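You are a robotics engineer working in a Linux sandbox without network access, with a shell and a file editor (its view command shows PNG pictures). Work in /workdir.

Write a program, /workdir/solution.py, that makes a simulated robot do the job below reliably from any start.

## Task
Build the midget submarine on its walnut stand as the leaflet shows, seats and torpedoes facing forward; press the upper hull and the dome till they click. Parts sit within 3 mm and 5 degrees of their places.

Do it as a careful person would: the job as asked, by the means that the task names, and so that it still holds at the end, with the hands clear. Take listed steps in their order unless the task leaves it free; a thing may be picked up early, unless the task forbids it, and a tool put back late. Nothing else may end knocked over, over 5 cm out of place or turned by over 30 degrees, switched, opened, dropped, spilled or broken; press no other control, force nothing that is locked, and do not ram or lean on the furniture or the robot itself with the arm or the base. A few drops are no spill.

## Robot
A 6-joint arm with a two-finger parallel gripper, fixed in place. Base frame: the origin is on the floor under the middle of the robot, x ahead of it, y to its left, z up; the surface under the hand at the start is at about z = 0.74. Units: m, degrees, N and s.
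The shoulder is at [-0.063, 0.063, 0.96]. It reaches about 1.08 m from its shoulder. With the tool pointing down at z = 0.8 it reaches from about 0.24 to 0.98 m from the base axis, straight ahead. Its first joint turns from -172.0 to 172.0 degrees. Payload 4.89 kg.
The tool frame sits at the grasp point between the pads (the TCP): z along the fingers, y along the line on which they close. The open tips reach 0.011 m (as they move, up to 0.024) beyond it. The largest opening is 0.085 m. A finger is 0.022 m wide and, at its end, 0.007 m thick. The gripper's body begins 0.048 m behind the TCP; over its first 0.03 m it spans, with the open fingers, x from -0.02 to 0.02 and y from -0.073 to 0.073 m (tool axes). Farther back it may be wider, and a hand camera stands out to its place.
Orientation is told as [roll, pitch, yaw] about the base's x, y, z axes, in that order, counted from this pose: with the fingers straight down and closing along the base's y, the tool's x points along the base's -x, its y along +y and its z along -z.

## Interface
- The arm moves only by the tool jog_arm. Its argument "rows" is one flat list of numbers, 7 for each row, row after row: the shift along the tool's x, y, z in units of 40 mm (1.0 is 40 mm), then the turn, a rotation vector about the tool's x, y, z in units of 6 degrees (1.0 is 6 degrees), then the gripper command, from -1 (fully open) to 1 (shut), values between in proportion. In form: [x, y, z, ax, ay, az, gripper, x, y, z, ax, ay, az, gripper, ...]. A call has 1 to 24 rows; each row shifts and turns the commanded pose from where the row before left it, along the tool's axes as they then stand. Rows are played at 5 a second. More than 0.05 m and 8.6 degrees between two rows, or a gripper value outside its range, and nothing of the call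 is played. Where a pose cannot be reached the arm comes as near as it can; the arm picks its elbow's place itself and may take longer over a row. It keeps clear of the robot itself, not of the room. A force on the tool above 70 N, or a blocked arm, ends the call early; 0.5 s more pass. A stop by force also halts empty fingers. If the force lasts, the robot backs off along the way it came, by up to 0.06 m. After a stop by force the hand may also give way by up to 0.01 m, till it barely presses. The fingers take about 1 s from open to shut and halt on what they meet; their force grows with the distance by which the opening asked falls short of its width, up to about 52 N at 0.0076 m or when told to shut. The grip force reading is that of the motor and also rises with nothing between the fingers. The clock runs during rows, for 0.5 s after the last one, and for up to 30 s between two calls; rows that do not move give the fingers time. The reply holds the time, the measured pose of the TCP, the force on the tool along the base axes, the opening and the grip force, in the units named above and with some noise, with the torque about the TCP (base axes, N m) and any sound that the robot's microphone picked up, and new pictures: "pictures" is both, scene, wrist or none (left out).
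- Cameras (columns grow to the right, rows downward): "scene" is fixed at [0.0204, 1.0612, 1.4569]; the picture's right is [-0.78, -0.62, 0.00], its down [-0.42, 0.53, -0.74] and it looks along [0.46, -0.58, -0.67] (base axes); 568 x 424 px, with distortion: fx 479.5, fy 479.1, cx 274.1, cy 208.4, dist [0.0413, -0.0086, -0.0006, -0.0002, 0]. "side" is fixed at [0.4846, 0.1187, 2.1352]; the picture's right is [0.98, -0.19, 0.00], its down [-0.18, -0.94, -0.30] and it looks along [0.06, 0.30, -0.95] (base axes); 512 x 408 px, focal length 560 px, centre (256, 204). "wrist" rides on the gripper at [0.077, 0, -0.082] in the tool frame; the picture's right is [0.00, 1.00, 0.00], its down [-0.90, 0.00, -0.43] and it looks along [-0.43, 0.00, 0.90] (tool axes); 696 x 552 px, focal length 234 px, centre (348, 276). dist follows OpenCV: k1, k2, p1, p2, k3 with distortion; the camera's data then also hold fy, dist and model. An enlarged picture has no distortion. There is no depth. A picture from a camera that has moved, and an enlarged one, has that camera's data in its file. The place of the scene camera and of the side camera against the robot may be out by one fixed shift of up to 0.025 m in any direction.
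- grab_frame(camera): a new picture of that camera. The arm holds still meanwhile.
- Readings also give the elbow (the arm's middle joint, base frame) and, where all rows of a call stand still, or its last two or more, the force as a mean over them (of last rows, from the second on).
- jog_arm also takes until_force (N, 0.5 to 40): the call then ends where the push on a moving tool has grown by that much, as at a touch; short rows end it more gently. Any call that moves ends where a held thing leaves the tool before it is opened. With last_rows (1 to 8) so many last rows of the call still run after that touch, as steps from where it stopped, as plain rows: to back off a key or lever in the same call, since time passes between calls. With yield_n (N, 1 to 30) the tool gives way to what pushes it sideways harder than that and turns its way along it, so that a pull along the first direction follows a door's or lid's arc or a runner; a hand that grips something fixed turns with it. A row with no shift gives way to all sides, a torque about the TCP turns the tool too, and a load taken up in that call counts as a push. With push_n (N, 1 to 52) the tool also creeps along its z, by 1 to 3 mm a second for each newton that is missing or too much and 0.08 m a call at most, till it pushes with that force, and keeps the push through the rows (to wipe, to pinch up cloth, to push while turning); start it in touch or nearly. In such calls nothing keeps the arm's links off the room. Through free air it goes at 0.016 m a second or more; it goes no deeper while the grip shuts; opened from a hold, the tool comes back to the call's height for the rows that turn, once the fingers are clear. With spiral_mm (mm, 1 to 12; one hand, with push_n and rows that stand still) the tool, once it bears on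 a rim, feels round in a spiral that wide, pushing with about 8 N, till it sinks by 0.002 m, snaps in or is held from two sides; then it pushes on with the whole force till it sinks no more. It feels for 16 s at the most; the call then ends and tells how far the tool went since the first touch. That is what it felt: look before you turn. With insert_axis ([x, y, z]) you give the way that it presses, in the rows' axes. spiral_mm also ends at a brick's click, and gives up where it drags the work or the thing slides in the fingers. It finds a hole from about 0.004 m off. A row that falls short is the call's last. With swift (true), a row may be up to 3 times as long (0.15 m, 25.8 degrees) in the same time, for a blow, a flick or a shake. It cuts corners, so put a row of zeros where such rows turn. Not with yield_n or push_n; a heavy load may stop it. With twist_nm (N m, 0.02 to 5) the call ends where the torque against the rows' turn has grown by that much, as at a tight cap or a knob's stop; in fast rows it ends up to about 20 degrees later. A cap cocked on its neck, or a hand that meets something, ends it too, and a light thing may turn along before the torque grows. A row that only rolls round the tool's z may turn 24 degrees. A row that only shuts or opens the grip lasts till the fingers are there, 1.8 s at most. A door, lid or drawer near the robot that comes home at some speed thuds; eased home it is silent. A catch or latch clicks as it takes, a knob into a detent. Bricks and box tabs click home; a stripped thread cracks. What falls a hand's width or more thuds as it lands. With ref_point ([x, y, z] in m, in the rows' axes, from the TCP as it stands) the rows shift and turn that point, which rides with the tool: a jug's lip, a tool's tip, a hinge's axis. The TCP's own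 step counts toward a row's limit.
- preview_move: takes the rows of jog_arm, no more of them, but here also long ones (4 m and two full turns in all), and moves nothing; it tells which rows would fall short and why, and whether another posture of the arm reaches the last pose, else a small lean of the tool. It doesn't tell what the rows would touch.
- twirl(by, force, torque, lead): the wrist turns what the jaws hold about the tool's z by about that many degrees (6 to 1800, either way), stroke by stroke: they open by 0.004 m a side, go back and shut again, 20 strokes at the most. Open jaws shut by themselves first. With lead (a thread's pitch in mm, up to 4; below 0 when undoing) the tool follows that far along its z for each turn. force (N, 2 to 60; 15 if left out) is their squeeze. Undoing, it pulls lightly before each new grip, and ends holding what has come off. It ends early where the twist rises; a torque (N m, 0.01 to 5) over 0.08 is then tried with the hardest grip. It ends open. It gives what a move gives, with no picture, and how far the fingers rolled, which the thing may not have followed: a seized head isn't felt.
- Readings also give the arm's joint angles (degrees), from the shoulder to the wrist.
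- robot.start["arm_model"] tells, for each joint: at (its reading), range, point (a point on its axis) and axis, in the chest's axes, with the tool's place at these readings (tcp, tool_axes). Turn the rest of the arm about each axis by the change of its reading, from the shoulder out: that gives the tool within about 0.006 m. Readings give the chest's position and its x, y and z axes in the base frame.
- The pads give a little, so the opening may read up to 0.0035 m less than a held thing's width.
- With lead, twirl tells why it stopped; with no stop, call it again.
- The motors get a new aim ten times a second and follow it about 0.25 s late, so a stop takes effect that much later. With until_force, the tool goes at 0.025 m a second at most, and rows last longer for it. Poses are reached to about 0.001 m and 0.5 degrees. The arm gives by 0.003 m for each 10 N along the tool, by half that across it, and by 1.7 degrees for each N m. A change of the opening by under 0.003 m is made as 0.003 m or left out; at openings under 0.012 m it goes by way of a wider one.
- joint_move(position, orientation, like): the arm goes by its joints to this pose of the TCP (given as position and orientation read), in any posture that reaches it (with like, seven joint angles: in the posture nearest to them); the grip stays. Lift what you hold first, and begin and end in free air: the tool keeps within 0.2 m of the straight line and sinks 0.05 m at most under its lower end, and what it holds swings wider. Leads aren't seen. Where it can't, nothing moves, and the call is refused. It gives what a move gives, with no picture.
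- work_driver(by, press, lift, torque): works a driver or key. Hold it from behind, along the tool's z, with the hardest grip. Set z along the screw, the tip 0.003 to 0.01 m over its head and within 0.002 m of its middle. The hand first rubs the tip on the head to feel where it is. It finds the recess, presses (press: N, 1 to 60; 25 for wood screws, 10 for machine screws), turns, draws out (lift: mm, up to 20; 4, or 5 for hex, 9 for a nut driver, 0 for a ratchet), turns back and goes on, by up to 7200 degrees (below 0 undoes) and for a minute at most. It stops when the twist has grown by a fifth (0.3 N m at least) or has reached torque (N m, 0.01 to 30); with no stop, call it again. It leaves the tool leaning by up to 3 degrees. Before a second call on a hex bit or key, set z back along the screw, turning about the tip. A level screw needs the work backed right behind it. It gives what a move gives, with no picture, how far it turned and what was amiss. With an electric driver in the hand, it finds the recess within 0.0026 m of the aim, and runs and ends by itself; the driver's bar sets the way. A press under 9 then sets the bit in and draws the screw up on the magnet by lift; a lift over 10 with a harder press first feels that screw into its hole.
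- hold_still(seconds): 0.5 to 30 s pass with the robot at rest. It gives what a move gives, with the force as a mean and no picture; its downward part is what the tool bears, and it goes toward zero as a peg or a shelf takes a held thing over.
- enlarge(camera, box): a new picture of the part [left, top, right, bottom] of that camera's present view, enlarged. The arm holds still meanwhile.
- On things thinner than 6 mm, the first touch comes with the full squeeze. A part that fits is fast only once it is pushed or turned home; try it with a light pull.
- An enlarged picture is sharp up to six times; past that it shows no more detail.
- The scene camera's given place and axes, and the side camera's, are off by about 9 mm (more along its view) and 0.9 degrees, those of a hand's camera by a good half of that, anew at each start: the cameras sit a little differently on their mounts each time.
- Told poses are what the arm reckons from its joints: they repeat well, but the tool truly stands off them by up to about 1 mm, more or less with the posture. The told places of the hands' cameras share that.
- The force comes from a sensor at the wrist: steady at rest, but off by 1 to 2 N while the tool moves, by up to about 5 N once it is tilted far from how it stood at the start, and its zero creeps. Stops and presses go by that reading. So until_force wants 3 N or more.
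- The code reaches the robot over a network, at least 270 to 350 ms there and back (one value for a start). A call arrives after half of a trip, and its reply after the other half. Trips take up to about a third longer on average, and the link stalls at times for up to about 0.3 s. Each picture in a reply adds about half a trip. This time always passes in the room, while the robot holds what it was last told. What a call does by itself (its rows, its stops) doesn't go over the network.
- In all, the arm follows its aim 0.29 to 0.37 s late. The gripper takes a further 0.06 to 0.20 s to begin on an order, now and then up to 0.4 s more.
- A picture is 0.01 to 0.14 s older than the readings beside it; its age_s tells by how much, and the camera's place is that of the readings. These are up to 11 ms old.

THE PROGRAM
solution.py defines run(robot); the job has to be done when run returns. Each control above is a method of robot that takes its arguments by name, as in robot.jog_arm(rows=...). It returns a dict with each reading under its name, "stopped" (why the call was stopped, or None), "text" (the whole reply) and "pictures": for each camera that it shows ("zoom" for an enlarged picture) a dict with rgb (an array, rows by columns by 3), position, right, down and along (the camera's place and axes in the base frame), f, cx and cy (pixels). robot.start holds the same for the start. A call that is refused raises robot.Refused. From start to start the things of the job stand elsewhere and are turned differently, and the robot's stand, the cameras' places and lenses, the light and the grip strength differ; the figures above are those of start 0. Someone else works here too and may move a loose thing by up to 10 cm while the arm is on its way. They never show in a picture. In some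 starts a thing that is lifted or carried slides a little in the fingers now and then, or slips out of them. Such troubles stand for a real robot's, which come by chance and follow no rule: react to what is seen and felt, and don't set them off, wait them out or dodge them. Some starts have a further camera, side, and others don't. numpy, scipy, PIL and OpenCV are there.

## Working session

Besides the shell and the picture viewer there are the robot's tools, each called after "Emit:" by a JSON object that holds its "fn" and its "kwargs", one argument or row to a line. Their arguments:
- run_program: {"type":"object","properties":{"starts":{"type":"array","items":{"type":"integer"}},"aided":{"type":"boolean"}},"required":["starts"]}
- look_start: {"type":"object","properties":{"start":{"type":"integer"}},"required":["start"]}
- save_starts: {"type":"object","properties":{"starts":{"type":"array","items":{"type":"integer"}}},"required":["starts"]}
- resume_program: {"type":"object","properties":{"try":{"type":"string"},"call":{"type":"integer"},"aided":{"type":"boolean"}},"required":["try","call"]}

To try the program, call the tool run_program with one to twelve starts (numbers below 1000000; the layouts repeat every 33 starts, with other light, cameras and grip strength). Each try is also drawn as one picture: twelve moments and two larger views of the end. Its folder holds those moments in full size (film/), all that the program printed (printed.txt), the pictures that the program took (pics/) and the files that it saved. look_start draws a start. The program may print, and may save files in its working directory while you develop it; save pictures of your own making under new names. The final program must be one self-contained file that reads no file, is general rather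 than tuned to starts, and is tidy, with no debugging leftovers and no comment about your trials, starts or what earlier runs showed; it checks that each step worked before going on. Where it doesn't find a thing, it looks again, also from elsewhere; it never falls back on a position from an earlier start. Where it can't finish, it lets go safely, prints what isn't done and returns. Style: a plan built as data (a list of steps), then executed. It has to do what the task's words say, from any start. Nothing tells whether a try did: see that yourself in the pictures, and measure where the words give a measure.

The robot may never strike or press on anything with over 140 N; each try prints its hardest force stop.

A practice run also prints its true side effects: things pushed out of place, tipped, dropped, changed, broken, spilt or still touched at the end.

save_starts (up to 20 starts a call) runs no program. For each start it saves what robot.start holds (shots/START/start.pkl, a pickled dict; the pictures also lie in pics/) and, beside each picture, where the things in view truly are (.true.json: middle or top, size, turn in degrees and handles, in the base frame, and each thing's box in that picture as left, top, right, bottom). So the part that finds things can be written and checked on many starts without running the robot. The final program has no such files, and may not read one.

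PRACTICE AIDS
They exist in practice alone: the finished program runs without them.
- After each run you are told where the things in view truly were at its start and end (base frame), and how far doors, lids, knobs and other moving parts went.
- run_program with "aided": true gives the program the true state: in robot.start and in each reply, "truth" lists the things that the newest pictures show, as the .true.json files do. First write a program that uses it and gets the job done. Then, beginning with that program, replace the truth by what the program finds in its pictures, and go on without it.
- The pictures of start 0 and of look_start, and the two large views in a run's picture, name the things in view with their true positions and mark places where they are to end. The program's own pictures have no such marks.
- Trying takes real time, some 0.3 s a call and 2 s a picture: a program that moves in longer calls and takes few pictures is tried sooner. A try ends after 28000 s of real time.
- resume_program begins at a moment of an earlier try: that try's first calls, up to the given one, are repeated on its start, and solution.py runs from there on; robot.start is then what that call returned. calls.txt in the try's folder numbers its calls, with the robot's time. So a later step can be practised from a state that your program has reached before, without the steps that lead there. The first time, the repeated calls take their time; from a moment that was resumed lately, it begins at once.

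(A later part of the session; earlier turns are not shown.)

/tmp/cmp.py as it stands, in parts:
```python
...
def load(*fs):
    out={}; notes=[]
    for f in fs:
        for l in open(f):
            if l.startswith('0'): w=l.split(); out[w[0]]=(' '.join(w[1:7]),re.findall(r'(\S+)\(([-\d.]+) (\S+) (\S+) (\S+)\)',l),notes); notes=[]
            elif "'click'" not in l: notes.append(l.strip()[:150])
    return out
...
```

Emit:
{"fn": "run_program", "kwargs": {
  "starts": [5016,5018,5021,5024,5025,5027,5030,5048]
}}

```text
start 5016: the program ran to its end; ended at 1807 s after 732 calls; force stops 0; side effects: none; picture: runs/043_start5016/film.png
truly, at the start (base frame, m): lower hull middle [0.315, 0.592, 0.77], turned -45.0 degrees; blue electric motor middle [0.395, 0.797, 0.764], turned -160.0 degrees; green diesel engine middle [0.451, 0.709, 0.764], turned 129.0 degrees; cream bulkhead middle [0.482, 0.829, 0.766], turned -45.0 degrees; crew seat middle [0.349, 0.688, 0.764], turned 70.0 degrees; red battery bank middle [0.338, 0.83, 0.762], turned -11.0 degrees; cream bulkhead middle [0.433, 0.878, 0.766], turned -45.0 degrees; crew seat middle [0.274, 0.792, 0.764], turned -160.0 degrees; red battery bank middle [0.391, 0.883, 0.762], turned 142.0 degrees; conning tower middle [0.718, 0.444, 0.769], turned 26.0 degrees; silver periscope middle [0.815, 0.39, 0.785], turned -45.0 degrees; black air mast middle [0.689, 0.565, 0.772], turned 142.0 degrees; bow casing middle [0.734, 0.331, 0.756], turned -31.0 degrees; tail fin middle [0.96, 0.455, 0.748], turned -116.0 degrees; ring propeller middle [0.867, 0.414, 0.764], turned -67.0 degrees; red-nosed torpedo middle [0.584, 0.727, 0.765], turned -45.0 degrees
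truly, at the end (base frame, m): lower hull middle [0.58, 0.574, 0.807], turned -45.0 degrees; blue electric motor middle [0.535, 0.619, 0.823], turned 135.0 degrees; green diesel engine middle [0.559, 0.596, 0.823], turned 135.0 degrees; cream bulkhead middle [0.576, 0.579, 0.825], turned -45.0 degrees; crew seat middle [0.587, 0.567, 0.823], turned -45.0 degrees; red battery bank middle [0.63, 0.524, 0.822], turned -45.0 degrees; cream bulkhead middle [0.617, 0.538, 0.825], turned -45.0 degrees; crew seat middle [0.605, 0.55, 0.823], turned -45.0 degrees; red battery bank middle [0.652, 0.502, 0.821], turned 135.0 degrees; conning tower middle [0.593, 0.561, 0.867], turned -45.0 degrees; silver periscope middle [0.613, 0.542, 0.901], turned -44.0 degrees; black air mast middle [0.573, 0.581, 0.888], turned 143.0 degrees; bow casing middle [0.651, 0.503, 0.855], turned -45.0 degrees; tail fin middle [0.49, 0.664, 0.856], turned -45.0 degrees; ring propeller middle [0.465, 0.69, 0.818], turned -45.0 degrees; red-nosed torpedo middle [0.56, 0.527, 0.806], turned -45.0 degrees
The submarine is built.

start 5018: the program ran to its end; ended at 1894 s after 837 calls; force stops 0; side effects: none; picture: runs/043_start5018/film.png
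truly, at the start (base frame, m): lower hull middle [0.376, 0.494, 0.77], turned -45.0 degrees; blue electric motor middle [0.52, 0.779, 0.76], turned 174.0 degrees; green diesel engine middle [0.488, 0.559, 0.764], turned 134.0 degrees; cream bulkhead middle [0.518, 0.723, 0.766], turned -45.0 degrees; crew seat middle [0.374, 0.699, 0.764], turned -19.0 degrees; red battery bank middle [0.425, 0.589, 0.762], turned 164.0 degrees; cream bulkhead middle [0.468, 0.772, 0.766], turned -45.0 degrees; crew seat middle [0.567, 0.621, 0.764], turned -112.0 degrees; red battery bank middle [0.4, 0.659, 0.762], turned -39.0 degrees; conning tower middle [0.803, 0.338, 0.769], turned 89.0 degrees; silver periscope middle [0.85, 0.284, 0.785], turned -45.0 degrees; black air mast middle [0.943, 0.353, 0.762], turned -63.0 degrees; bow casing middle [0.785, 0.244, 0.756], turned -12.0 degrees; tail fin middle [0.717, 0.331, 0.767], turned -43.0 degrees; ring propeller middle [0.847, 0.205, 0.764], turned 128.0 degrees; red-nosed torpedo middle [0.619, 0.621, 0.765], turned -45.0 degrees
truly, at the end (base frame, m): lower hull middle [0.617, 0.471, 0.807], turned -45.0 degrees; blue electric motor middle [0.573, 0.515, 0.823], turned 135.0 degrees; green diesel engine middle [0.596, 0.492, 0.823], turned 135.0 degrees; cream bulkhead middle [0.613, 0.475, 0.825], turned -45.0 degrees; crew seat middle [0.642, 0.446, 0.823], turned -45.0 degrees; red battery bank middle [0.69, 0.399, 0.821], turned 135.0 degrees; cream bulkhead middle [0.654, 0.434, 0.825], turned -45.0 degrees; crew seat middle [0.624, 0.464, 0.823], turned -45.0 degrees; red battery bank middle [0.667, 0.421, 0.822], turned -45.0 degrees; conning tower middle [0.631, 0.458, 0.867], turned -45.0 degrees; silver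 periscope middle [0.65, 0.438, 0.901], turned -46.0 degrees; black air mast middle [0.611, 0.477, 0.888], turned -64.0 degrees; bow casing middle [0.688, 0.399, 0.855], turned -45.0 degrees; tail fin middle [0.527, 0.56, 0.856], turned -45.0 degrees; ring propeller middle [0.502, 0.586, 0.818], turned 135.0 degrees; red-nosed torpedo middle [0.597, 0.424, 0.806], turned -45.0 degrees
aft battery: the battery is not where it was
fore bulkhead: it slipped out of the fingers
The submarine is built.

start 5021: the program ran to its end; ended at 1718 s after 753 calls; force stops 0; side effects: none; picture: runs/043_start5021/film.png
truly, at the start (base frame, m): lower hull middle [0.305, 0.564, 0.77], turned -45.0 degrees; blue electric motor middle [0.423, 0.817, 0.764], turned -89.0 degrees; green diesel engine middle [0.265, 0.777, 0.764], turned -130.0 degrees; cream bulkhead middle [0.447, 0.793, 0.766], turned -45.0 degrees; crew seat middle [0.4, 0.641, 0.764], turned -92.0 degrees; red battery bank middle [0.359, 0.667, 0.762], turned -156.0 degrees; cream bulkhead middle [0.397, 0.843, 0.766], turned -45.0 degrees; crew seat middle [0.422, 0.743, 0.764], turned -27.0 degrees; red battery bank middle [0.322, 0.718, 0.762], turned -155.0 degrees; conning tower middle [0.672, 0.285, 0.769], turned -45.0 degrees; silver periscope middle [0.779, 0.355, 0.785], turned -45.0 degrees; black air mast middle [0.731, 0.204, 0.772], turned 33.0 degrees; bow casing middle [0.853, 0.377, 0.756], turned 57.0 degrees; tail fin middle [0.68, 0.42, 0.767], turned 111.0 degrees; ring propeller middle [0.677, 0.355, 0.764], turned -57.0 degrees; red-nosed torpedo middle [0.549, 0.692, 0.765], turned -45.0 degrees
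truly, at the end (base frame, m): lower hull middle [0.547, 0.541, 0.807], turned -45.0 degrees; blue electric motor middle [0.501, 0.585, 0.823], turned -45.0 degrees; green diesel engine middle [0.525, 0.562, 0.823], turned -45.0 degrees; cream bulkhead middle [0.542, 0.546, 0.825], turned -44.0 degrees; crew seat middle [0.554, 0.534, 0.823], turned -45.0 degrees; red battery bank middle [0.597, 0.491, 0.822], turned 135.0 degrees; cream bulkhead middle [0.583, 0.505, 0.825], turned -44.0 degrees; crew seat middle [0.571, 0.517, 0.823], turned -45.0 degrees; red battery bank middle [0.619, 0.47, 0.821], turned 135.0 degrees; conning tower middle [0.56, 0.528, 0.867], turned -44.0 degrees; silver periscope middle [0.58, 0.509, 0.901], turned -49.0 degrees; black air mast middle [0.539, 0.548, 0.888], turned 31.0 degrees; bow casing middle [0.618, 0.47, 0.855], turned -44.0 degrees; tail fin middle [0.456, 0.63, 0.856], turned -44.0 degrees; ring propeller middle [0.431, 0.656, 0.818], turned -44.0 degrees; red-nosed torpedo middle [0.527, 0.493, 0.806], turned -45.0 degrees
propeller: the lower hull is not where it was
The submarine is built.

start 5024: the program ran to its end; ended at 1704 s after 738 calls; force stops 0; side effects: none; picture: runs/043_start5024/film.png
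truly, at the start (base frame, m): lower hull middle [0.199, 0.529, 0.77], turned -45.0 degrees; blue electric motor middle [0.275, 0.606, 0.764], turned -103.0 degrees; green diesel engine middle [0.225, 0.675, 0.764], turned -9.0 degrees; cream bulkhead middle [0.341, 0.758, 0.766], turned -45.0 degrees; crew seat middle [0.558, 0.489, 0.764], turned -151.0 degrees; red battery bank middle [0.257, 0.767, 0.762], turned 33.0 degrees; cream bulkhead middle [0.291, 0.808, 0.766], turned -45.0 degrees; crew seat middle [0.147, 0.734, 0.764], turned -33.0 degrees; red battery bank middle [0.338, 0.646, 0.762], turned 58.0 degrees; conning tower middle [0.566, 0.25, 0.769], turned -45.0 degrees; silver periscope middle [0.673, 0.32, 0.785], turned -45.0 degrees; black air mast middle [0.708, 0.344, 0.772], turned -168.0 degrees; bow casing middle [0.569, 0.328, 0.756], turned 169.0 degrees; tail fin middle [0.524, 0.354, 0.767], turned 50.0 degrees; ring propeller middle [0.597, 0.407, 0.764], turned -94.0 degrees; red-nosed torpedo middle [0.443, 0.656, 0.765], turned -45.0 degrees
truly, at the end (base frame, m): lower hull middle [0.44, 0.506, 0.807], turned -45.0 degrees; blue electric motor middle [0.395, 0.55, 0.823], turned -45.0 degrees; green diesel engine middle [0.419, 0.527, 0.823], turned -45.0 degrees; cream bulkhead middle [0.436, 0.511, 0.825], turned -45.0 degrees; crew seat middle [0.448, 0.499, 0.823], turned -44.0 degrees; red battery bank middle [0.513, 0.435, 0.821], turned -45.0 degrees; cream bulkhead middle [0.477, 0.47, 0.825], turned -45.0 degrees; crew seat middle [0.465, 0.481, 0.823], turned -44.0 degrees; red battery bank middle [0.491, 0.456, 0.822], turned 135.0 degrees; conning tower middle [0.454, 0.493, 0.867], turned -44.0 degrees; silver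 periscope middle [0.473, 0.474, 0.901], turned -57.0 degrees; black air mast middle [0.434, 0.513, 0.888], turned -167.0 degrees; bow casing middle [0.512, 0.435, 0.855], turned -45.0 degrees; tail fin middle [0.35, 0.595, 0.856], turned -45.0 degrees; ring propeller middle [0.324, 0.62, 0.818], turned 135.0 degrees; red-nosed torpedo middle [0.42, 0.459, 0.806], turned -45.0 degrees
tail fin: the fingers met something on their way
The submarine is built.

start 5025: the program ran to its end; ended at 1549 s after 662 calls; force stops 0; side effects: none; picture: runs/043_start5025/film.png
truly, at the start (base frame, m): lower hull middle [0.376, 0.564, 0.77], turned -45.0 degrees; blue electric motor middle [0.4, 0.676, 0.764], turned -134.0 degrees; green diesel engine middle [0.479, 0.726, 0.764], turned 146.0 degrees; cream bulkhead middle [0.518, 0.793, 0.766], turned -45.0 degrees; crew seat middle [0.5, 0.678, 0.764], turned 112.0 degrees; red battery bank middle [0.449, 0.62, 0.762], turned 144.0 degrees; cream bulkhead middle [0.468, 0.843, 0.766], turned -45.0 degrees; crew seat middle [0.458, 0.783, 0.764], turned -176.0 degrees; red battery bank middle [0.371, 0.795, 0.762], turned 43.0 degrees; conning tower middle [0.827, 0.239, 0.769], turned -141.0 degrees; silver periscope middle [0.85, 0.355, 0.785], turned -45.0 degrees; black air mast middle [0.791, 0.436, 0.772], turned 35.0 degrees; bow casing middle [0.696, 0.346, 0.756], turned -47.0 degrees; tail fin middle [0.752, 0.293, 0.767], turned 44.0 degrees; ring propeller middle [0.613, 0.421, 0.764], turned 41.0 degrees; red-nosed torpedo middle [0.619, 0.692, 0.765], turned -45.0 degrees
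truly, at the end (base frame, m): lower hull middle [0.615, 0.54, 0.807], turned -45.0 degrees; blue electric motor middle [0.57, 0.585, 0.823], turned -45.0 degrees; green diesel engine middle [0.594, 0.562, 0.823], turned 135.0 degrees; cream bulkhead middle [0.611, 0.545, 0.825], turned -45.0 degrees; crew seat middle [0.622, 0.534, 0.823], turned -45.0 degrees; red battery bank middle [0.665, 0.49, 0.822], turned 135.0 degrees; cream bulkhead middle [0.652, 0.504, 0.825], turned -45.0 degrees; crew seat middle [0.64, 0.516, 0.823], turned -45.0 degrees; red battery bank middle [0.687, 0.469, 0.821], turned -45.0 degrees; conning tower middle [0.629, 0.527, 0.867], turned -45.0 degrees; silver periscope middle [0.648, 0.508, 0.901], turned -46.0 degrees; black air mast middle [0.608, 0.548, 0.888], turned 35.0 degrees; bow casing middle [0.686, 0.469, 0.855], turned -45.0 degrees; tail fin middle [0.525, 0.63, 0.856], turned -45.0 degrees; ring propeller middle [0.5, 0.656, 0.818], turned -45.0 degrees; red-nosed torpedo middle [0.595, 0.493, 0.806], turned -45.0 degrees
The submarine is built.

start 5027: the program ran to its end; ended at 1719 s after 713 calls; force stops 0; side effects: none; picture: runs/043_start5027/film.png
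truly, at the start (base frame, m): lower hull middle [0.27, 0.6, 0.77], turned -45.0 degrees; blue electric motor middle [0.416, 0.765, 0.764], turned 10.0 degrees; green diesel engine middle [0.37, 0.786, 0.764], turned 36.0 degrees; cream bulkhead middle [0.412, 0.829, 0.766], turned -45.0 degrees; crew seat middle [0.271, 0.912, 0.751], turned -67.0 degrees; red battery bank middle [0.38, 0.672, 0.762], turned -21.0 degrees; cream bulkhead middle [0.362, 0.878, 0.766], turned -45.0 degrees; crew seat middle [0.347, 0.954, 0.758], turned 172.0 degrees; red battery bank middle [0.272, 0.757, 0.762], turned 82.0 degrees; conning tower middle [0.637, 0.321, 0.769], turned -45.0 degrees; silver periscope middle [0.744, 0.39, 0.785], turned -45.0 degrees; black air mast middle [0.677, 0.469, 0.772], turned 138.0 degrees; bow casing middle [0.682, 0.36, 0.756], turned -45.0 degrees; tail fin middle [0.823, 0.372, 0.767], turned -157.0 degrees; ring propeller middle [0.47, 0.466, 0.764], turned 30.0 degrees; red-nosed torpedo middle [0.513, 0.727, 0.765], turned -45.0 degrees
truly, at the end (base frame, m): lower hull middle [0.511, 0.577, 0.807], turned -45.0 degrees; blue electric motor middle [0.466, 0.621, 0.823], turned -45.0 degrees; green diesel engine middle [0.489, 0.598, 0.823], turned -45.0 degrees; cream bulkhead middle [0.507, 0.582, 0.825], turned -45.0 degrees; crew seat middle [0.518, 0.57, 0.823], turned -45.0 degrees; red battery bank middle [0.561, 0.527, 0.822], turned -45.0 degrees; cream bulkhead middle [0.548, 0.54, 0.825], turned -45.0 degrees; crew seat middle [0.536, 0.552, 0.823], turned -45.0 degrees; red battery bank middle [0.584, 0.505, 0.821], turned 135.0 degrees; conning tower middle [0.524, 0.564, 0.867], turned -45.0 degrees; silver periscope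 middle [0.543, 0.544, 0.901], turned -61.0 degrees; black air mast middle [0.504, 0.584, 0.888], turned 139.0 degrees; bow casing middle [0.582, 0.506, 0.855], turned -45.0 degrees; tail fin middle [0.421, 0.666, 0.856], turned -45.0 degrees; ring propeller middle [0.396, 0.692, 0.818], turned -45.0 degrees; red-nosed torpedo middle [0.491, 0.529, 0.806], turned -45.0 degrees
The submarine is built.

start 5030: the program ran to its end; ended at 1933 s after 840 calls; force stops 0; side effects: none; picture: runs/043_start5030/film.png
truly, at the start (base frame, m): lower hull middle [0.27, 0.6, 0.77], turned -45.0 degrees; blue electric motor middle [0.382, 0.704, 0.764], turned 62.0 degrees; green diesel engine middle [0.297, 0.717, 0.764], turned -57.0 degrees; cream bulkhead middle [0.412, 0.829, 0.766], turned -45.0 degrees; crew seat middle [0.278, 0.858, 0.764], turned -56.0 degrees; red battery bank middle [0.385, 0.849, 0.762], turned -50.0 degrees; cream bulkhead middle [0.362, 0.878, 0.766], turned -45.0 degrees; crew seat middle [0.307, 0.888, 0.764], turned 39.0 degrees; red battery bank middle [0.202, 0.836, 0.754], turned 113.0 degrees; conning tower middle [0.637, 0.321, 0.769], turned -45.0 degrees; silver periscope middle [0.744, 0.39, 0.785], turned -45.0 degrees; black air mast middle [0.825, 0.407, 0.772], turned -63.0 degrees; bow casing middle [0.712, 0.238, 0.756], turned -176.0 degrees; tail fin middle [0.602, 0.4, 0.767], turned -31.0 degrees; ring propeller middle [0.786, 0.487, 0.764], turned 144.0 degrees; red-nosed torpedo middle [0.513, 0.727, 0.765], turned -45.0 degrees
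truly, at the end (base frame, m): lower hull middle [0.509, 0.576, 0.807], turned -45.0 degrees; blue electric motor middle [0.465, 0.621, 0.823], turned 136.0 degrees; green diesel engine middle [0.488, 0.597, 0.823], turned -45.0 degrees; cream bulkhead middle [0.505, 0.581, 0.825], turned -45.0 degrees; crew seat middle [0.516, 0.569, 0.823], turned -45.0 degrees; red battery bank middle [0.56, 0.525, 0.822], turned -45.0 degrees; cream bulkhead middle [0.546, 0.54, 0.825], turned -45.0 degrees; crew seat middle [0.534, 0.552, 0.823], turned -45.0 degrees; red battery bank middle [0.582, 0.504, 0.821], turned -45.0 degrees; conning tower middle [0.523, 0.563, 0.867], turned -45.0 degrees; silver periscope middle [0.542, 0.544, 0.901], turned -47.0 degrees; black air mast middle [0.503, 0.583, 0.888], turned -63.0 degrees; bow casing middle [0.581, 0.504, 0.855], turned -45.0 degrees; tail fin middle [0.42, 0.665, 0.856], turned -45.0 degrees; ring propeller middle [0.394, 0.691, 0.818], turned 135.0 degrees; red-nosed torpedo middle [0.489, 0.529, 0.806], turned -45.0 degrees
upper hull: it slipped out of the fingers
upper hull: the upper hull is not where it was
The submarine is built.

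start 5048: the program ran to its end; ended at 1546 s after 672 calls; force stops 0; side effects: none; picture: runs/043_start5048/film.png
truly, at the start (base frame, m): lower hull middle [0.293, 0.652, 0.77], turned -47.0 degrees; blue electric motor middle [0.419, 0.781, 0.764], turned -118.0 degrees; green diesel engine middle [0.478, 0.734, 0.764], turned -163.0 degrees; cream bulkhead middle [0.518, 0.793, 0.766], turned -45.0 degrees; crew seat middle [0.429, 0.847, 0.764], turned 152.0 degrees; red battery bank middle [0.535, 0.701, 0.762], turned 44.0 degrees; cream bulkhead middle [0.468, 0.843, 0.766], turned -45.0 degrees; crew seat middle [0.353, 0.804, 0.764], turned -79.0 degrees; red battery bank middle [0.465, 0.5, 0.762], turned -45.0 degrees; conning tower middle [0.796, 0.424, 0.769], turned -137.0 degrees; silver periscope middle [0.85, 0.355, 0.785], turned -45.0 degrees; black air mast middle [0.965, 0.348, 0.772], turned 30.0 degrees; bow casing middle [0.524, 0.417, 0.756], turned 165.0 degrees; tail fin middle [0.739, 0.284, 0.767], turned 44.0 degrees; ring propeller middle [0.953, 0.453, 0.746], turned 116.0 degrees; red-nosed torpedo middle [0.619, 0.692, 0.765], turned -45.0 degrees
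truly, at the end (base frame, m): lower hull middle [0.616, 0.541, 0.807], turned -45.0 degrees; blue electric motor middle [0.572, 0.585, 0.823], turned -45.0 degrees; green diesel engine middle [0.595, 0.563, 0.823], turned 135.0 degrees; cream bulkhead middle [0.612, 0.546, 0.825], turned -45.0 degrees; crew seat middle [0.624, 0.534, 0.823], turned -45.0 degrees; red battery bank middle [0.689, 0.469, 0.821], turned 135.0 degrees; cream bulkhead middle [0.653, 0.505, 0.825], turned -45.0 degrees; crew seat middle [0.642, 0.517, 0.823], turned -45.0 degrees; red battery bank middle [0.667, 0.491, 0.822], turned -45.0 degrees; conning tower middle [0.63, 0.529, 0.867], turned -45.0 degrees; silver periscope middle [0.65, 0.509, 0.901], turned -44.0 degrees; black air mast middle [0.61, 0.549, 0.888], turned 31.0 degrees; bow casing middle [0.688, 0.471, 0.855], turned -45.0 degrees; tail fin middle [0.526, 0.631, 0.856], turned -46.0 degrees; ring propeller middle [0.501, 0.657, 0.818], turned 135.0 degrees; red-nosed torpedo middle [0.596, 0.495, 0.806], turned -45.0 degrees
The submarine is built.
```

```bash
cd /workdir; cmp solution.py dev/solution_v042.py && echo same; cat dev/ends.py; python dev/ends.py 043 2 0.5
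```

```text
same
"""end pictures of runs: the last close-ups of the final review"""
import sys,glob,cv2,numpy as np
rows=[]
for d in sorted(glob.glob('/workdir/runs/'+sys.argv[1]+'*')):
    fs=sorted(glob.glob(d+'/pics/*_zoom.png'),key=lambda f:int(f.split('/')[-1].split('_')[0]))[-int(sys.argv[2]):]
    ims=[cv2.resize(cv2.imread(f),None,fx=float(sys.argv[3]),fy=float(sys.argv[3]),interpolation=cv2.INTER_AREA) for f in fs]
    cv2.putText(ims[0],d.split('start')[-1],(5,22),0,.7,(255,0,255),2); rows.append(np.hstack(ims))
cv2.imwrite('/tmp/a.png',np.vstack(rows))
```

View /tmp/a.png

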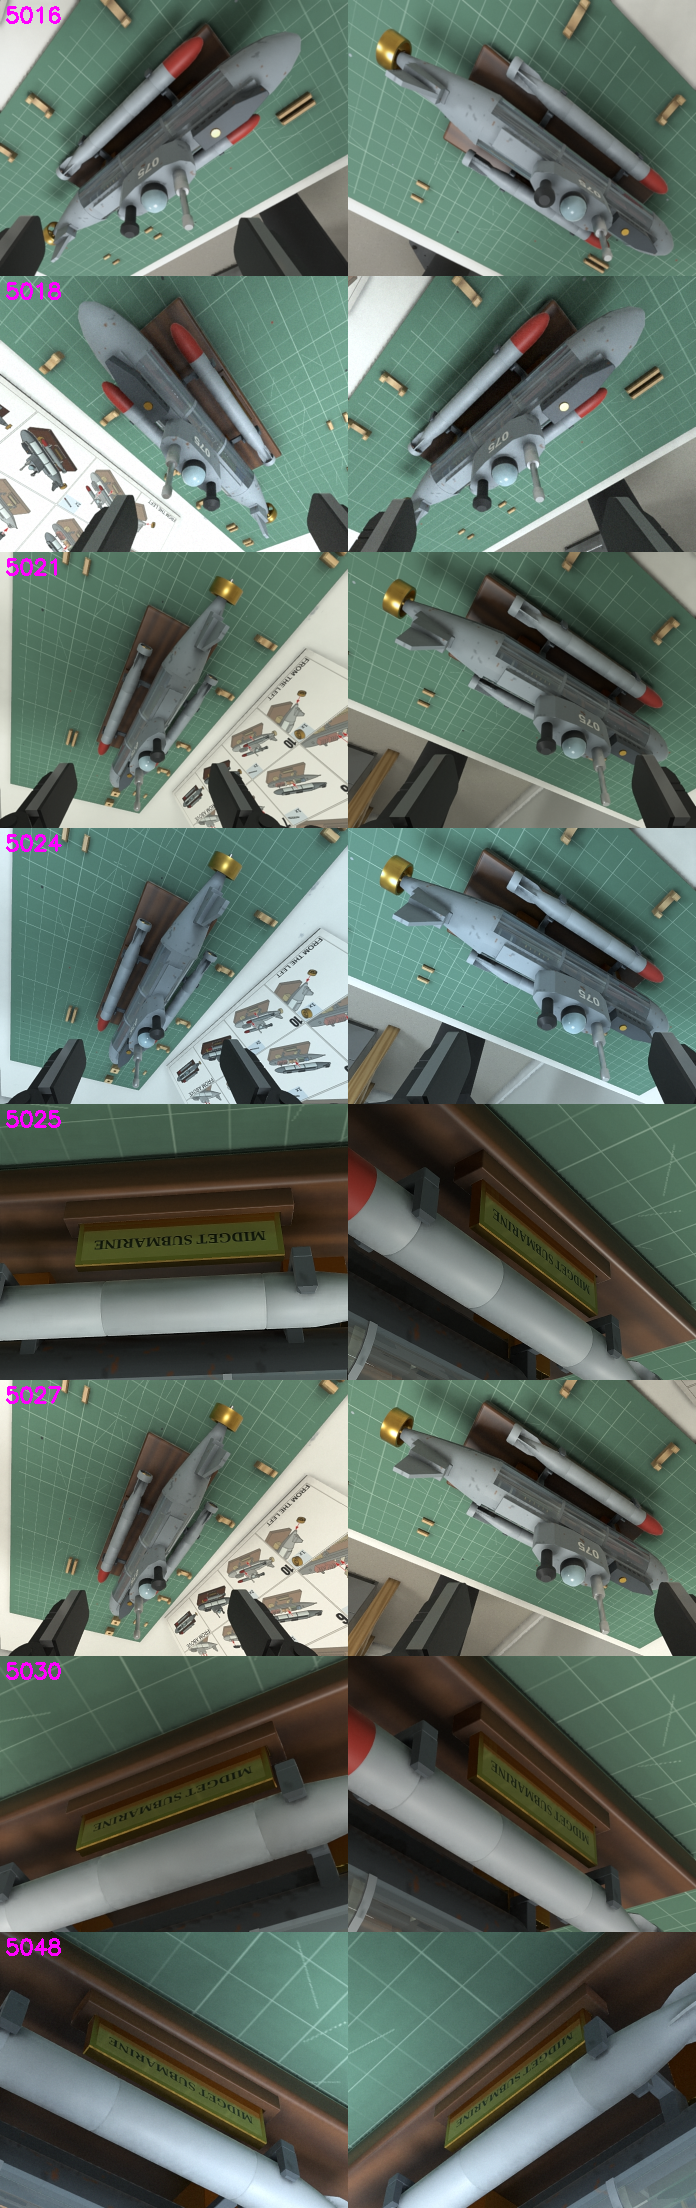

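```bash
cd /workdir; cmp solution.py dev/solution_v042.py && echo same; cat > dev/ends2.py <<'EOF'
"""the widest of the last close-ups of runs"""
import sys,glob,cv2,json,numpy as np
ims=[]
for d in sorted(sum((glob.glob('/workdir/runs/'+p) for p in sys.argv[1:]),[])):
    fs=sorted(glob.glob(d+'/pics/*_zoom.png'),key=lambda f:int(f.split('/')[-1].split('_')[0]))[-9:]
    fs=[f for f in fs if json.load(open(f[:-3]+'json'))['f']<620][-2:]
    for f in fs:
        im=cv2.resize(cv2.imread(f),None,fx=.5,fy=.5,interpolation=cv2.INTER_AREA); cv2.putText(im,d.split('start')[-1],(5,22),0,.7,(255,0,255),2); ims.append(im)
while len(ims)%4: ims.append(ims[0]*0)
cv2.imwrite('/tmp/a.png',np.vstack([np.hstack(ims[i:i+4]) for i in range(0,len(ims),4)]))
EOF
python dev/ends2.py 043_start5025 043_start5030 043_start5048 039_start5014
```

```text
same
```

View /tmp/a.png

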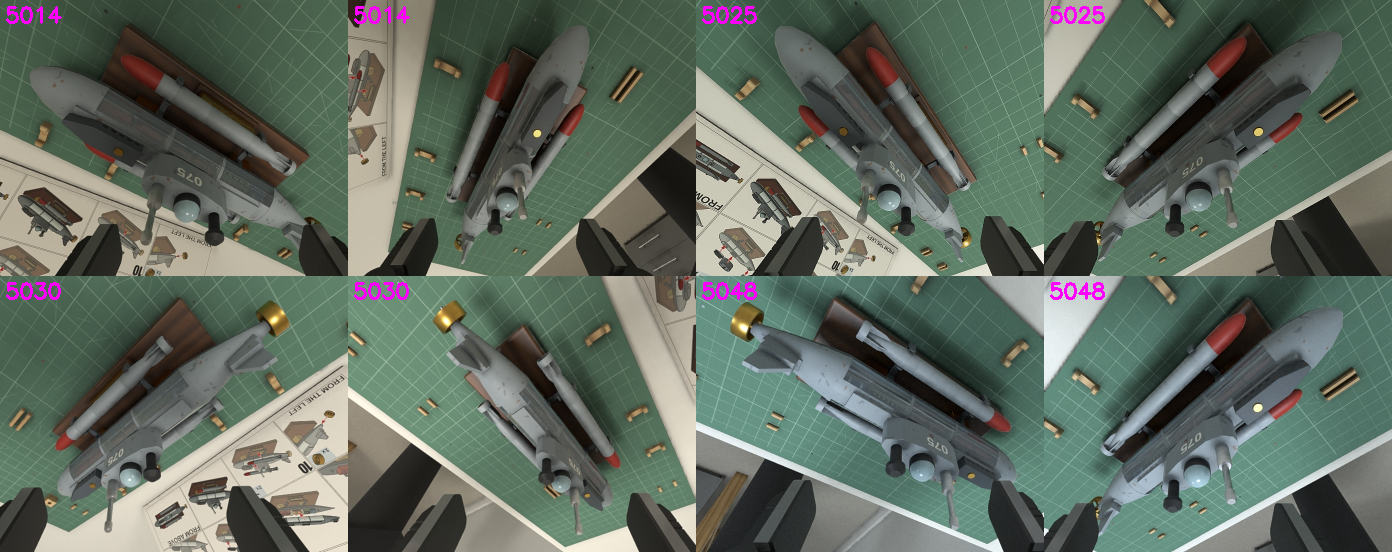

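Emit:
{"fn": "run_program", "kwargs": {
  "starts": [5017,5019,5020,5022,5023,5026,5028,5029]
}}

```text
start 5017: the program ran to its end; ended at 1697 s after 715 calls; force stops 0; side effects: none; picture: runs/044_start5017/film.png
truly, at the start (base frame, m): lower hull middle [0.305, 0.564, 0.77], turned -45.0 degrees; blue electric motor middle [0.429, 0.645, 0.764], turned 96.0 degrees; green diesel engine middle [0.337, 0.857, 0.764], turned -137.0 degrees; cream bulkhead middle [0.447, 0.793, 0.766], turned -45.0 degrees; crew seat middle [0.324, 0.707, 0.764], turned 51.0 degrees; red battery bank middle [0.276, 0.745, 0.762], turned -44.0 degrees; cream bulkhead middle [0.397, 0.843, 0.766], turned -45.0 degrees; crew seat middle [0.352, 0.656, 0.764], turned -26.0 degrees; red battery bank middle [0.297, 0.813, 0.762], turned -144.0 degrees; conning tower middle [0.672, 0.285, 0.769], turned -45.0 degrees; silver periscope middle [0.779, 0.355, 0.785], turned -45.0 degrees; black air mast middle [0.713, 0.462, 0.772], turned -165.0 degrees; bow casing middle [0.681, 0.346, 0.756], turned -40.0 degrees; tail fin middle [0.888, 0.392, 0.767], turned -131.0 degrees; ring propeller middle [0.727, 0.236, 0.764], turned -129.0 degrees; red-nosed torpedo middle [0.549, 0.692, 0.765], turned -45.0 degrees
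truly, at the end (base frame, m): lower hull middle [0.545, 0.541, 0.807], turned -45.0 degrees; blue electric motor middle [0.5, 0.585, 0.823], turned 135.0 degrees; green diesel engine middle [0.524, 0.562, 0.823], turned 135.0 degrees; cream bulkhead middle [0.541, 0.546, 0.825], turned -45.0 degrees; crew seat middle [0.57, 0.516, 0.823], turned -45.0 degrees; red battery bank middle [0.596, 0.491, 0.822], turned -45.0 degrees; cream bulkhead middle [0.582, 0.505, 0.825], turned -45.0 degrees; crew seat middle [0.553, 0.534, 0.823], turned -45.0 degrees; red battery bank middle [0.618, 0.469, 0.821], turned 135.0 degrees; conning tower middle [0.559, 0.528, 0.867], turned -45.0 degrees; silver periscope middle [0.579, 0.509, 0.901], turned -46.0 degrees; black air mast middle [0.539, 0.548, 0.888], turned -164.0 degrees; bow casing middle [0.617, 0.47, 0.855], turned -45.0 degrees; tail fin middle [0.455, 0.63, 0.856], turned -45.0 degrees; ring propeller middle [0.43, 0.656, 0.818], turned 135.0 degrees; red-nosed torpedo middle [0.526, 0.495, 0.806], turned -45.0 degrees
dome: the dome is not where it was
The submarine is built.

start 5019: the program ran to its end; ended at 1716 s after 719 calls; force stops 0; side effects: none; picture: runs/044_start5019/film.png
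truly, at the start (base frame, m): lower hull middle [0.341, 0.6, 0.77], turned -45.0 degrees; blue electric motor middle [0.363, 0.735, 0.764], turned -66.0 degrees; green diesel engine middle [0.281, 0.796, 0.764], turned 32.0 degrees; cream bulkhead middle [0.482, 0.829, 0.766], turned -45.0 degrees; crew seat middle [0.444, 0.781, 0.764], turned 54.0 degrees; red battery bank middle [0.465, 0.725, 0.762], turned 1.0 degrees; cream bulkhead middle [0.433, 0.878, 0.766], turned -45.0 degrees; crew seat middle [0.443, 0.954, 0.751], turned 39.0 degrees; red battery bank middle [0.383, 0.813, 0.762], turned 78.0 degrees; conning tower middle [0.782, 0.23, 0.769], turned 141.0 degrees; silver periscope middle [0.815, 0.39, 0.785], turned -45.0 degrees; black air mast middle [0.794, 0.459, 0.772], turned 110.0 degrees; bow casing middle [0.918, 0.419, 0.756], turned 144.0 degrees; tail fin middle [0.896, 0.29, 0.745], turned -134.0 degrees; ring propeller middle [0.694, 0.351, 0.764], turned 9.0 degrees; red-nosed torpedo middle [0.584, 0.727, 0.765], turned -45.0 degrees
truly, at the end (base frame, m): lower hull middle [0.582, 0.577, 0.808], turned -45.0 degrees; blue electric motor middle [0.537, 0.621, 0.824], turned -45.0 degrees; green diesel engine middle [0.56, 0.598, 0.823], turned -45.0 degrees; cream bulkhead middle [0.577, 0.581, 0.825], turned -45.0 degrees; crew seat middle [0.588, 0.57, 0.824], turned -45.0 degrees; red battery bank middle [0.632, 0.527, 0.822], turned -45.0 degrees; cream bulkhead middle [0.618, 0.54, 0.825], turned -45.0 degrees; crew seat middle [0.606, 0.552, 0.824], turned -45.0 degrees; red battery bank middle [0.654, 0.505, 0.822], turned 135.0 degrees; conning tower middle [0.595, 0.563, 0.867], turned -45.0 degrees; silver periscope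 middle [0.614, 0.544, 0.901], turned -32.0 degrees; black air mast middle [0.575, 0.584, 0.888], turned 108.0 degrees; bow casing middle [0.653, 0.505, 0.855], turned -45.0 degrees; tail fin middle [0.491, 0.667, 0.856], turned -45.0 degrees; ring propeller middle [0.466, 0.692, 0.818], turned -45.0 degrees; red-nosed torpedo middle [0.561, 0.531, 0.805], turned -45.0 degrees
The submarine is built.

start 5020: the program ran to its end; ended at 3394 s after 1517 calls; force stops 0; side effects: none; picture: runs/044_start5020/film.png
truly, at the start (base frame, m): lower hull middle [0.305, 0.564, 0.77], turned -45.0 degrees; blue electric motor middle [0.438, 0.697, 0.764], turned 148.0 degrees; green diesel engine middle [0.329, 0.736, 0.764], turned 131.0 degrees; cream bulkhead middle [0.447, 0.793, 0.766], turned -45.0 degrees; crew seat middle [0.535, 0.651, 0.764], turned 36.0 degrees; red battery bank middle [0.397, 0.656, 0.762], turned 43.0 degrees; cream bulkhead middle [0.397, 0.843, 0.766], turned -45.0 degrees; crew seat middle [0.374, 0.759, 0.764], turned -110.0 degrees; red battery bank middle [0.367, 0.873, 0.762], turned 37.0 degrees; conning tower middle [0.672, 0.285, 0.769], turned -45.0 degrees; silver periscope middle [0.779, 0.355, 0.785], turned -45.0 degrees; black air mast middle [0.886, 0.326, 0.762], turned 22.0 degrees; bow casing middle [0.716, 0.36, 0.756], turned 170.0 degrees; tail fin middle [0.706, 0.223, 0.767], turned 66.0 degrees; ring propeller middle [0.491, 0.435, 0.764], turned -102.0 degrees; red-nosed torpedo middle [0.549, 0.692, 0.765], turned -45.0 degrees
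truly, at the end (base frame, m): lower hull middle [0.548, 0.544, 0.807], turned -45.0 degrees; blue electric motor middle [0.503, 0.588, 0.823], turned 135.0 degrees; green diesel engine middle [0.526, 0.565, 0.823], turned 135.0 degrees; cream bulkhead middle [0.543, 0.548, 0.825], turned -45.0 degrees; crew seat middle [0.554, 0.537, 0.823], turned -45.0 degrees; red battery bank middle [0.598, 0.494, 0.822], turned -45.0 degrees; cream bulkhead middle [0.584, 0.507, 0.825], turned -45.0 degrees; crew seat middle [0.573, 0.519, 0.823], turned -45.0 degrees; red battery bank middle [0.62, 0.471, 0.821], turned 135.0 degrees; conning tower middle [0.561, 0.531, 0.867], turned -45.0 degrees; silver periscope middle [0.58, 0.512, 0.901], turned -89.0 degrees; black air mast middle [0.541, 0.551, 0.888], turned -144.0 degrees; bow casing middle [0.619, 0.473, 0.855], turned -45.0 degrees; tail fin middle [0.458, 0.633, 0.856], turned -45.0 degrees; ring propeller middle [0.432, 0.659, 0.818], turned 135.0 degrees; red-nosed torpedo middle [0.527, 0.497, 0.806], turned -45.0 degrees
upper hull: the upper hull is not where it was
last look: the air mast has left its place
last look: the nameplate has left its place
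nameplate: the fingers did not close on it
nameplate: there is no way to hold it
nameplate: there is no way to hold it
nameplate: there is no way to hold it
nameplate: there is no way to hold it
nameplate: there is no way to hold it
nameplate: there is no way to hold it
nameplate: there is no way to hold it
nameplate: there is no way to hold it
nameplate: there is no way to hold it
nameplate: there is no way to hold it
Not done: nameplate.

start 5022: the program ran to its end; ended at 1677 s after 709 calls; force stops 0; side effects: none; picture: runs/044_start5022/film.png
truly, at the start (base frame, m): lower hull middle [0.27, 0.6, 0.77], turned -45.0 degrees; blue electric motor middle [0.415, 0.746, 0.764], turned 40.0 degrees; green diesel engine middle [0.313, 0.899, 0.764], turned 93.0 degrees; cream bulkhead middle [0.412, 0.829, 0.766], turned -45.0 degrees; crew seat middle [0.281, 0.829, 0.764], turned -166.0 degrees; red battery bank middle [0.313, 0.701, 0.762], turned 79.0 degrees; cream bulkhead middle [0.362, 0.878, 0.766], turned -45.0 degrees; crew seat middle [0.326, 0.762, 0.764], turned 130.0 degrees; red battery bank middle [0.188, 0.827, 0.753], turned 18.0 degrees; conning tower middle [0.67, 0.324, 0.769], turned -83.0 degrees; silver periscope middle [0.744, 0.39, 0.785], turned -45.0 degrees; black air mast middle [0.503, 0.261, 0.762], turned 113.0 degrees; bow casing middle [0.704, 0.215, 0.755], turned 136.0 degrees; tail fin middle [0.803, 0.419, 0.767], turned 76.0 degrees; ring propeller middle [0.706, 0.434, 0.764], turned 149.0 degrees; red-nosed torpedo middle [0.513, 0.727, 0.765], turned -45.0 degrees
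truly, at the end (base frame, m): lower hull middle [0.511, 0.578, 0.807], turned -45.0 degrees; blue electric motor middle [0.467, 0.622, 0.823], turned -45.0 degrees; green diesel engine middle [0.489, 0.599, 0.823], turned 135.0 degrees; cream bulkhead middle [0.506, 0.583, 0.825], turned -45.0 degrees; crew seat middle [0.536, 0.553, 0.823], turned -44.0 degrees; red battery bank middle [0.562, 0.527, 0.822], turned 135.0 degrees; cream bulkhead middle [0.548, 0.541, 0.825], turned -45.0 degrees; crew seat middle [0.518, 0.571, 0.823], turned -44.0 degrees; red battery bank middle [0.584, 0.506, 0.821], turned -45.0 degrees; conning tower middle [0.524, 0.565, 0.867], turned -44.0 degrees; silver periscope middle [0.544, 0.546, 0.901], turned -47.0 degrees; black air mast middle [0.504, 0.585, 0.888], turned 112.0 degrees; bow casing middle [0.583, 0.507, 0.855], turned -45.0 degrees; tail fin middle [0.421, 0.667, 0.856], turned -44.0 degrees; ring propeller middle [0.395, 0.692, 0.818], turned 135.0 degrees; red-nosed torpedo middle [0.491, 0.531, 0.806], turned -45.0 degrees
The submarine is built.

start 5023: the program ran to its end; ended at 1545 s after 645 calls; force stops 0; side effects: none; picture: runs/044_start5023/film.png
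truly, at the start (base frame, m): lower hull middle [0.235, 0.494, 0.77], turned -45.0 degrees; blue electric motor middle [0.383, 0.656, 0.764], turned 165.0 degrees; green diesel engine middle [0.147, 0.725, 0.753], turned 59.0 degrees; cream bulkhead middle [0.376, 0.723, 0.766], turned -45.0 degrees; crew seat middle [0.45, 0.325, 0.764], turned -120.0 degrees; red battery bank middle [0.313, 0.553, 0.762], turned 149.0 degrees; cream bulkhead middle [0.327, 0.772, 0.766], turned -45.0 degrees; crew seat middle [0.324, 0.621, 0.764], turned 134.0 degrees; red battery bank middle [0.231, 0.639, 0.762], turned 92.0 degrees; conning tower middle [0.599, 0.234, 0.769], turned 137.0 degrees; silver periscope middle [0.709, 0.284, 0.785], turned -45.0 degrees; black air mast middle [0.636, 0.412, 0.772], turned 54.0 degrees; bow casing middle [0.623, 0.328, 0.756], turned 19.0 degrees; tail fin middle [0.67, 0.127, 0.767], turned -117.0 degrees; ring propeller middle [0.715, 0.346, 0.764], turned -13.0 degrees; red-nosed torpedo middle [0.478, 0.621, 0.765], turned -45.0 degrees
truly, at the end (base frame, m): lower hull middle [0.476, 0.471, 0.807], turned -45.0 degrees; blue electric motor middle [0.431, 0.516, 0.823], turned 135.0 degrees; green diesel engine middle [0.454, 0.493, 0.823], turned -45.0 degrees; cream bulkhead middle [0.471, 0.476, 0.825], turned -45.0 degrees; crew seat middle [0.483, 0.464, 0.823], turned -45.0 degrees; red battery bank middle [0.526, 0.422, 0.822], turned 135.0 degrees; cream bulkhead middle [0.512, 0.435, 0.825], turned -45.0 degrees; crew seat middle [0.5, 0.447, 0.823], turned -45.0 degrees; red battery bank middle [0.549, 0.4, 0.821], turned 135.0 degrees; conning tower middle [0.489, 0.458, 0.867], turned -45.0 degrees; silver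 periscope middle [0.509, 0.439, 0.901], turned -47.0 degrees; black air mast middle [0.469, 0.479, 0.888], turned 55.0 degrees; bow casing middle [0.548, 0.4, 0.855], turned -45.0 degrees; tail fin middle [0.385, 0.561, 0.856], turned -47.0 degrees; ring propeller middle [0.36, 0.586, 0.818], turned -45.0 degrees; red-nosed torpedo middle [0.455, 0.424, 0.806], turned -45.0 degrees
The submarine is built.

start 5026: the program ran to its end; ended at 1859 s after 767 calls; force stops 0; side effects: none; picture: runs/044_start5026/film.png
truly, at the start (base frame, m): lower hull middle [0.305, 0.564, 0.77], turned -45.0 degrees; blue electric motor middle [0.424, 0.641, 0.764], turned -11.0 degrees; green diesel engine middle [0.421, 0.721, 0.764], turned -43.0 degrees; cream bulkhead middle [0.447, 0.793, 0.766], turned -45.0 degrees; crew seat middle [0.504, 0.426, 0.764], turned -160.0 degrees; red battery bank middle [0.454, 0.683, 0.762], turned -40.0 degrees; cream bulkhead middle [0.397, 0.843, 0.766], turned -45.0 degrees; crew seat middle [0.28, 0.786, 0.764], turned 9.0 degrees; red battery bank middle [0.346, 0.795, 0.762], turned 148.0 degrees; conning tower middle [0.682, 0.443, 0.769], turned 45.0 degrees; silver periscope middle [0.779, 0.355, 0.785], turned -45.0 degrees; black air mast middle [0.752, 0.286, 0.772], turned 159.0 degrees; bow casing middle [0.413, 0.378, 0.756], turned 29.0 degrees; tail fin middle [0.67, 0.311, 0.767], turned -126.0 degrees; ring propeller middle [0.819, 0.349, 0.764], turned -47.0 degrees; red-nosed torpedo middle [0.549, 0.692, 0.765], turned -45.0 degrees
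truly, at the end (base frame, m): lower hull middle [0.546, 0.541, 0.807], turned -45.0 degrees; blue electric motor middle [0.501, 0.586, 0.823], turned -45.0 degrees; green diesel engine middle [0.525, 0.563, 0.823], turned -45.0 degrees; cream bulkhead middle [0.541, 0.546, 0.825], turned -45.0 degrees; crew seat middle [0.553, 0.535, 0.823], turned -45.0 degrees; red battery bank middle [0.597, 0.491, 0.822], turned -45.0 degrees; cream bulkhead middle [0.582, 0.505, 0.825], turned -45.0 degrees; crew seat middle [0.571, 0.517, 0.823], turned -45.0 degrees; red battery bank middle [0.619, 0.47, 0.821], turned 135.0 degrees; conning tower middle [0.56, 0.529, 0.867], turned -45.0 degrees; silver periscope middle [0.579, 0.509, 0.901], turned -45.0 degrees; black air mast middle [0.54, 0.548, 0.888], turned 160.0 degrees; bow casing middle [0.618, 0.471, 0.855], turned -44.0 degrees; tail fin middle [0.456, 0.631, 0.856], turned -44.0 degrees; ring propeller middle [0.43, 0.656, 0.818], turned -45.0 degrees; red-nosed torpedo middle [0.526, 0.495, 0.806], turned -45.0 degrees
motor: the motor is not where it was
The submarine is built.

start 5028: the program ran to its end; ended at 1745 s after 741 calls; force stops 0; side effects: none; picture: runs/044_start5028/film.png
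truly, at the start (base frame, m): lower hull middle [0.376, 0.564, 0.77], turned -45.0 degrees; blue electric motor middle [0.421, 0.804, 0.764], turned -40.0 degrees; green diesel engine middle [0.387, 0.753, 0.764], turned -112.0 degrees; cream bulkhead middle [0.518, 0.793, 0.766], turned -45.0 degrees; crew seat middle [0.508, 0.837, 0.764], turned 111.0 degrees; red battery bank middle [0.311, 0.805, 0.754], turned 111.0 degrees; cream bulkhead middle [0.468, 0.843, 0.766], turned -45.0 degrees; crew seat middle [0.422, 0.866, 0.764], turned -83.0 degrees; red battery bank middle [0.477, 0.615, 0.762], turned 97.0 degrees; conning tower middle [0.738, 0.31, 0.769], turned -23.0 degrees; silver periscope middle [0.85, 0.355, 0.785], turned -45.0 degrees; black air mast middle [0.891, 0.263, 0.762], turned 101.0 degrees; bow casing middle [0.782, 0.383, 0.756], turned 94.0 degrees; tail fin middle [0.935, 0.362, 0.767], turned -45.0 degrees; ring propeller middle [0.886, 0.346, 0.764], turned -9.0 degrees; red-nosed torpedo middle [0.619, 0.692, 0.765], turned -45.0 degrees
truly, at the end (base frame, m): lower hull middle [0.615, 0.54, 0.807], turned -45.0 degrees; blue electric motor middle [0.57, 0.584, 0.823], turned -45.0 degrees; green diesel engine middle [0.593, 0.561, 0.823], turned -45.0 degrees; cream bulkhead middle [0.61, 0.545, 0.825], turned -45.0 degrees; crew seat middle [0.621, 0.533, 0.823], turned -45.0 degrees; red battery bank middle [0.687, 0.468, 0.821], turned -45.0 degrees; cream bulkhead middle [0.652, 0.504, 0.825], turned -45.0 degrees; crew seat middle [0.64, 0.515, 0.823], turned -45.0 degrees; red battery bank middle [0.665, 0.49, 0.822], turned 135.0 degrees; conning tower middle [0.628, 0.527, 0.867], turned -44.0 degrees; silver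 periscope middle [0.648, 0.507, 0.901], turned -49.0 degrees; black air mast middle [0.608, 0.547, 0.888], turned 102.0 degrees; bow casing middle [0.686, 0.469, 0.855], turned -44.0 degrees; tail fin middle [0.525, 0.629, 0.856], turned -45.0 degrees; ring propeller middle [0.499, 0.655, 0.818], turned -45.0 degrees; red-nosed torpedo middle [0.595, 0.493, 0.806], turned -45.0 degrees
engine: the engine is not where it was
The submarine is built.

start 5029: the program ran to its end; ended at 2382 s after 968 calls; force stops 0; side effects: none; picture: runs/044_start5029/film.png
truly, at the start (base frame, m): lower hull middle [0.235, 0.564, 0.77], turned -45.0 degrees; blue electric motor middle [0.364, 0.643, 0.764], turned -21.0 degrees; green diesel engine middle [0.243, 0.813, 0.764], turned -50.0 degrees; cream bulkhead middle [0.376, 0.793, 0.766], turned -45.0 degrees; crew seat middle [0.424, 0.454, 0.764], turned -38.0 degrees; red battery bank middle [0.298, 0.863, 0.762], turned -14.0 degrees; cream bulkhead middle [0.327, 0.843, 0.766], turned -45.0 degrees; crew seat middle [0.411, 0.696, 0.764], turned -133.0 degrees; red battery bank middle [0.33, 0.68, 0.762], turned 164.0 degrees; conning tower middle [0.601, 0.285, 0.769], turned -45.0 degrees; silver periscope middle [0.709, 0.355, 0.785], turned -45.0 degrees; black air mast middle [0.572, 0.373, 0.772], turned 136.0 degrees; bow casing middle [0.781, 0.301, 0.756], turned -77.0 degrees; tail fin middle [0.705, 0.416, 0.767], turned -134.0 degrees; ring propeller middle [0.472, 0.411, 0.764], turned 18.0 degrees; red-nosed torpedo middle [0.478, 0.692, 0.765], turned -45.0 degrees
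truly, at the end (base frame, m): lower hull middle [0.473, 0.54, 0.807], turned -45.0 degrees; blue electric motor middle [0.429, 0.584, 0.823], turned -45.0 degrees; green diesel engine middle [0.452, 0.561, 0.823], turned -45.0 degrees; cream bulkhead middle [0.469, 0.544, 0.825], turned -45.0 degrees; crew seat middle [0.48, 0.533, 0.823], turned -45.0 degrees; red battery bank middle [0.545, 0.468, 0.821], turned -45.0 degrees; cream bulkhead middle [0.51, 0.503, 0.825], turned -45.0 degrees; crew seat middle [0.498, 0.516, 0.823], turned -45.0 degrees; red battery bank middle [0.523, 0.49, 0.822], turned 135.0 degrees; conning tower middle [0.486, 0.527, 0.867], turned -45.0 degrees; silver periscope middle [0.505, 0.507, 0.901], turned -45.0 degrees; black air mast middle [0.466, 0.547, 0.888], turned 60.0 degrees; bow casing middle [0.545, 0.468, 0.855], turned -45.0 degrees; tail fin middle [0.384, 0.63, 0.856], turned -45.0 degrees; ring propeller middle [0.358, 0.655, 0.818], turned -45.0 degrees; red-nosed torpedo middle [0.52, 0.56, 0.806], turned -45.0 degrees
fore bulkhead: it does not sit in its place
last look: the periscope has left its place
periscope: the periscope is not where it was
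The submarine is built.
```

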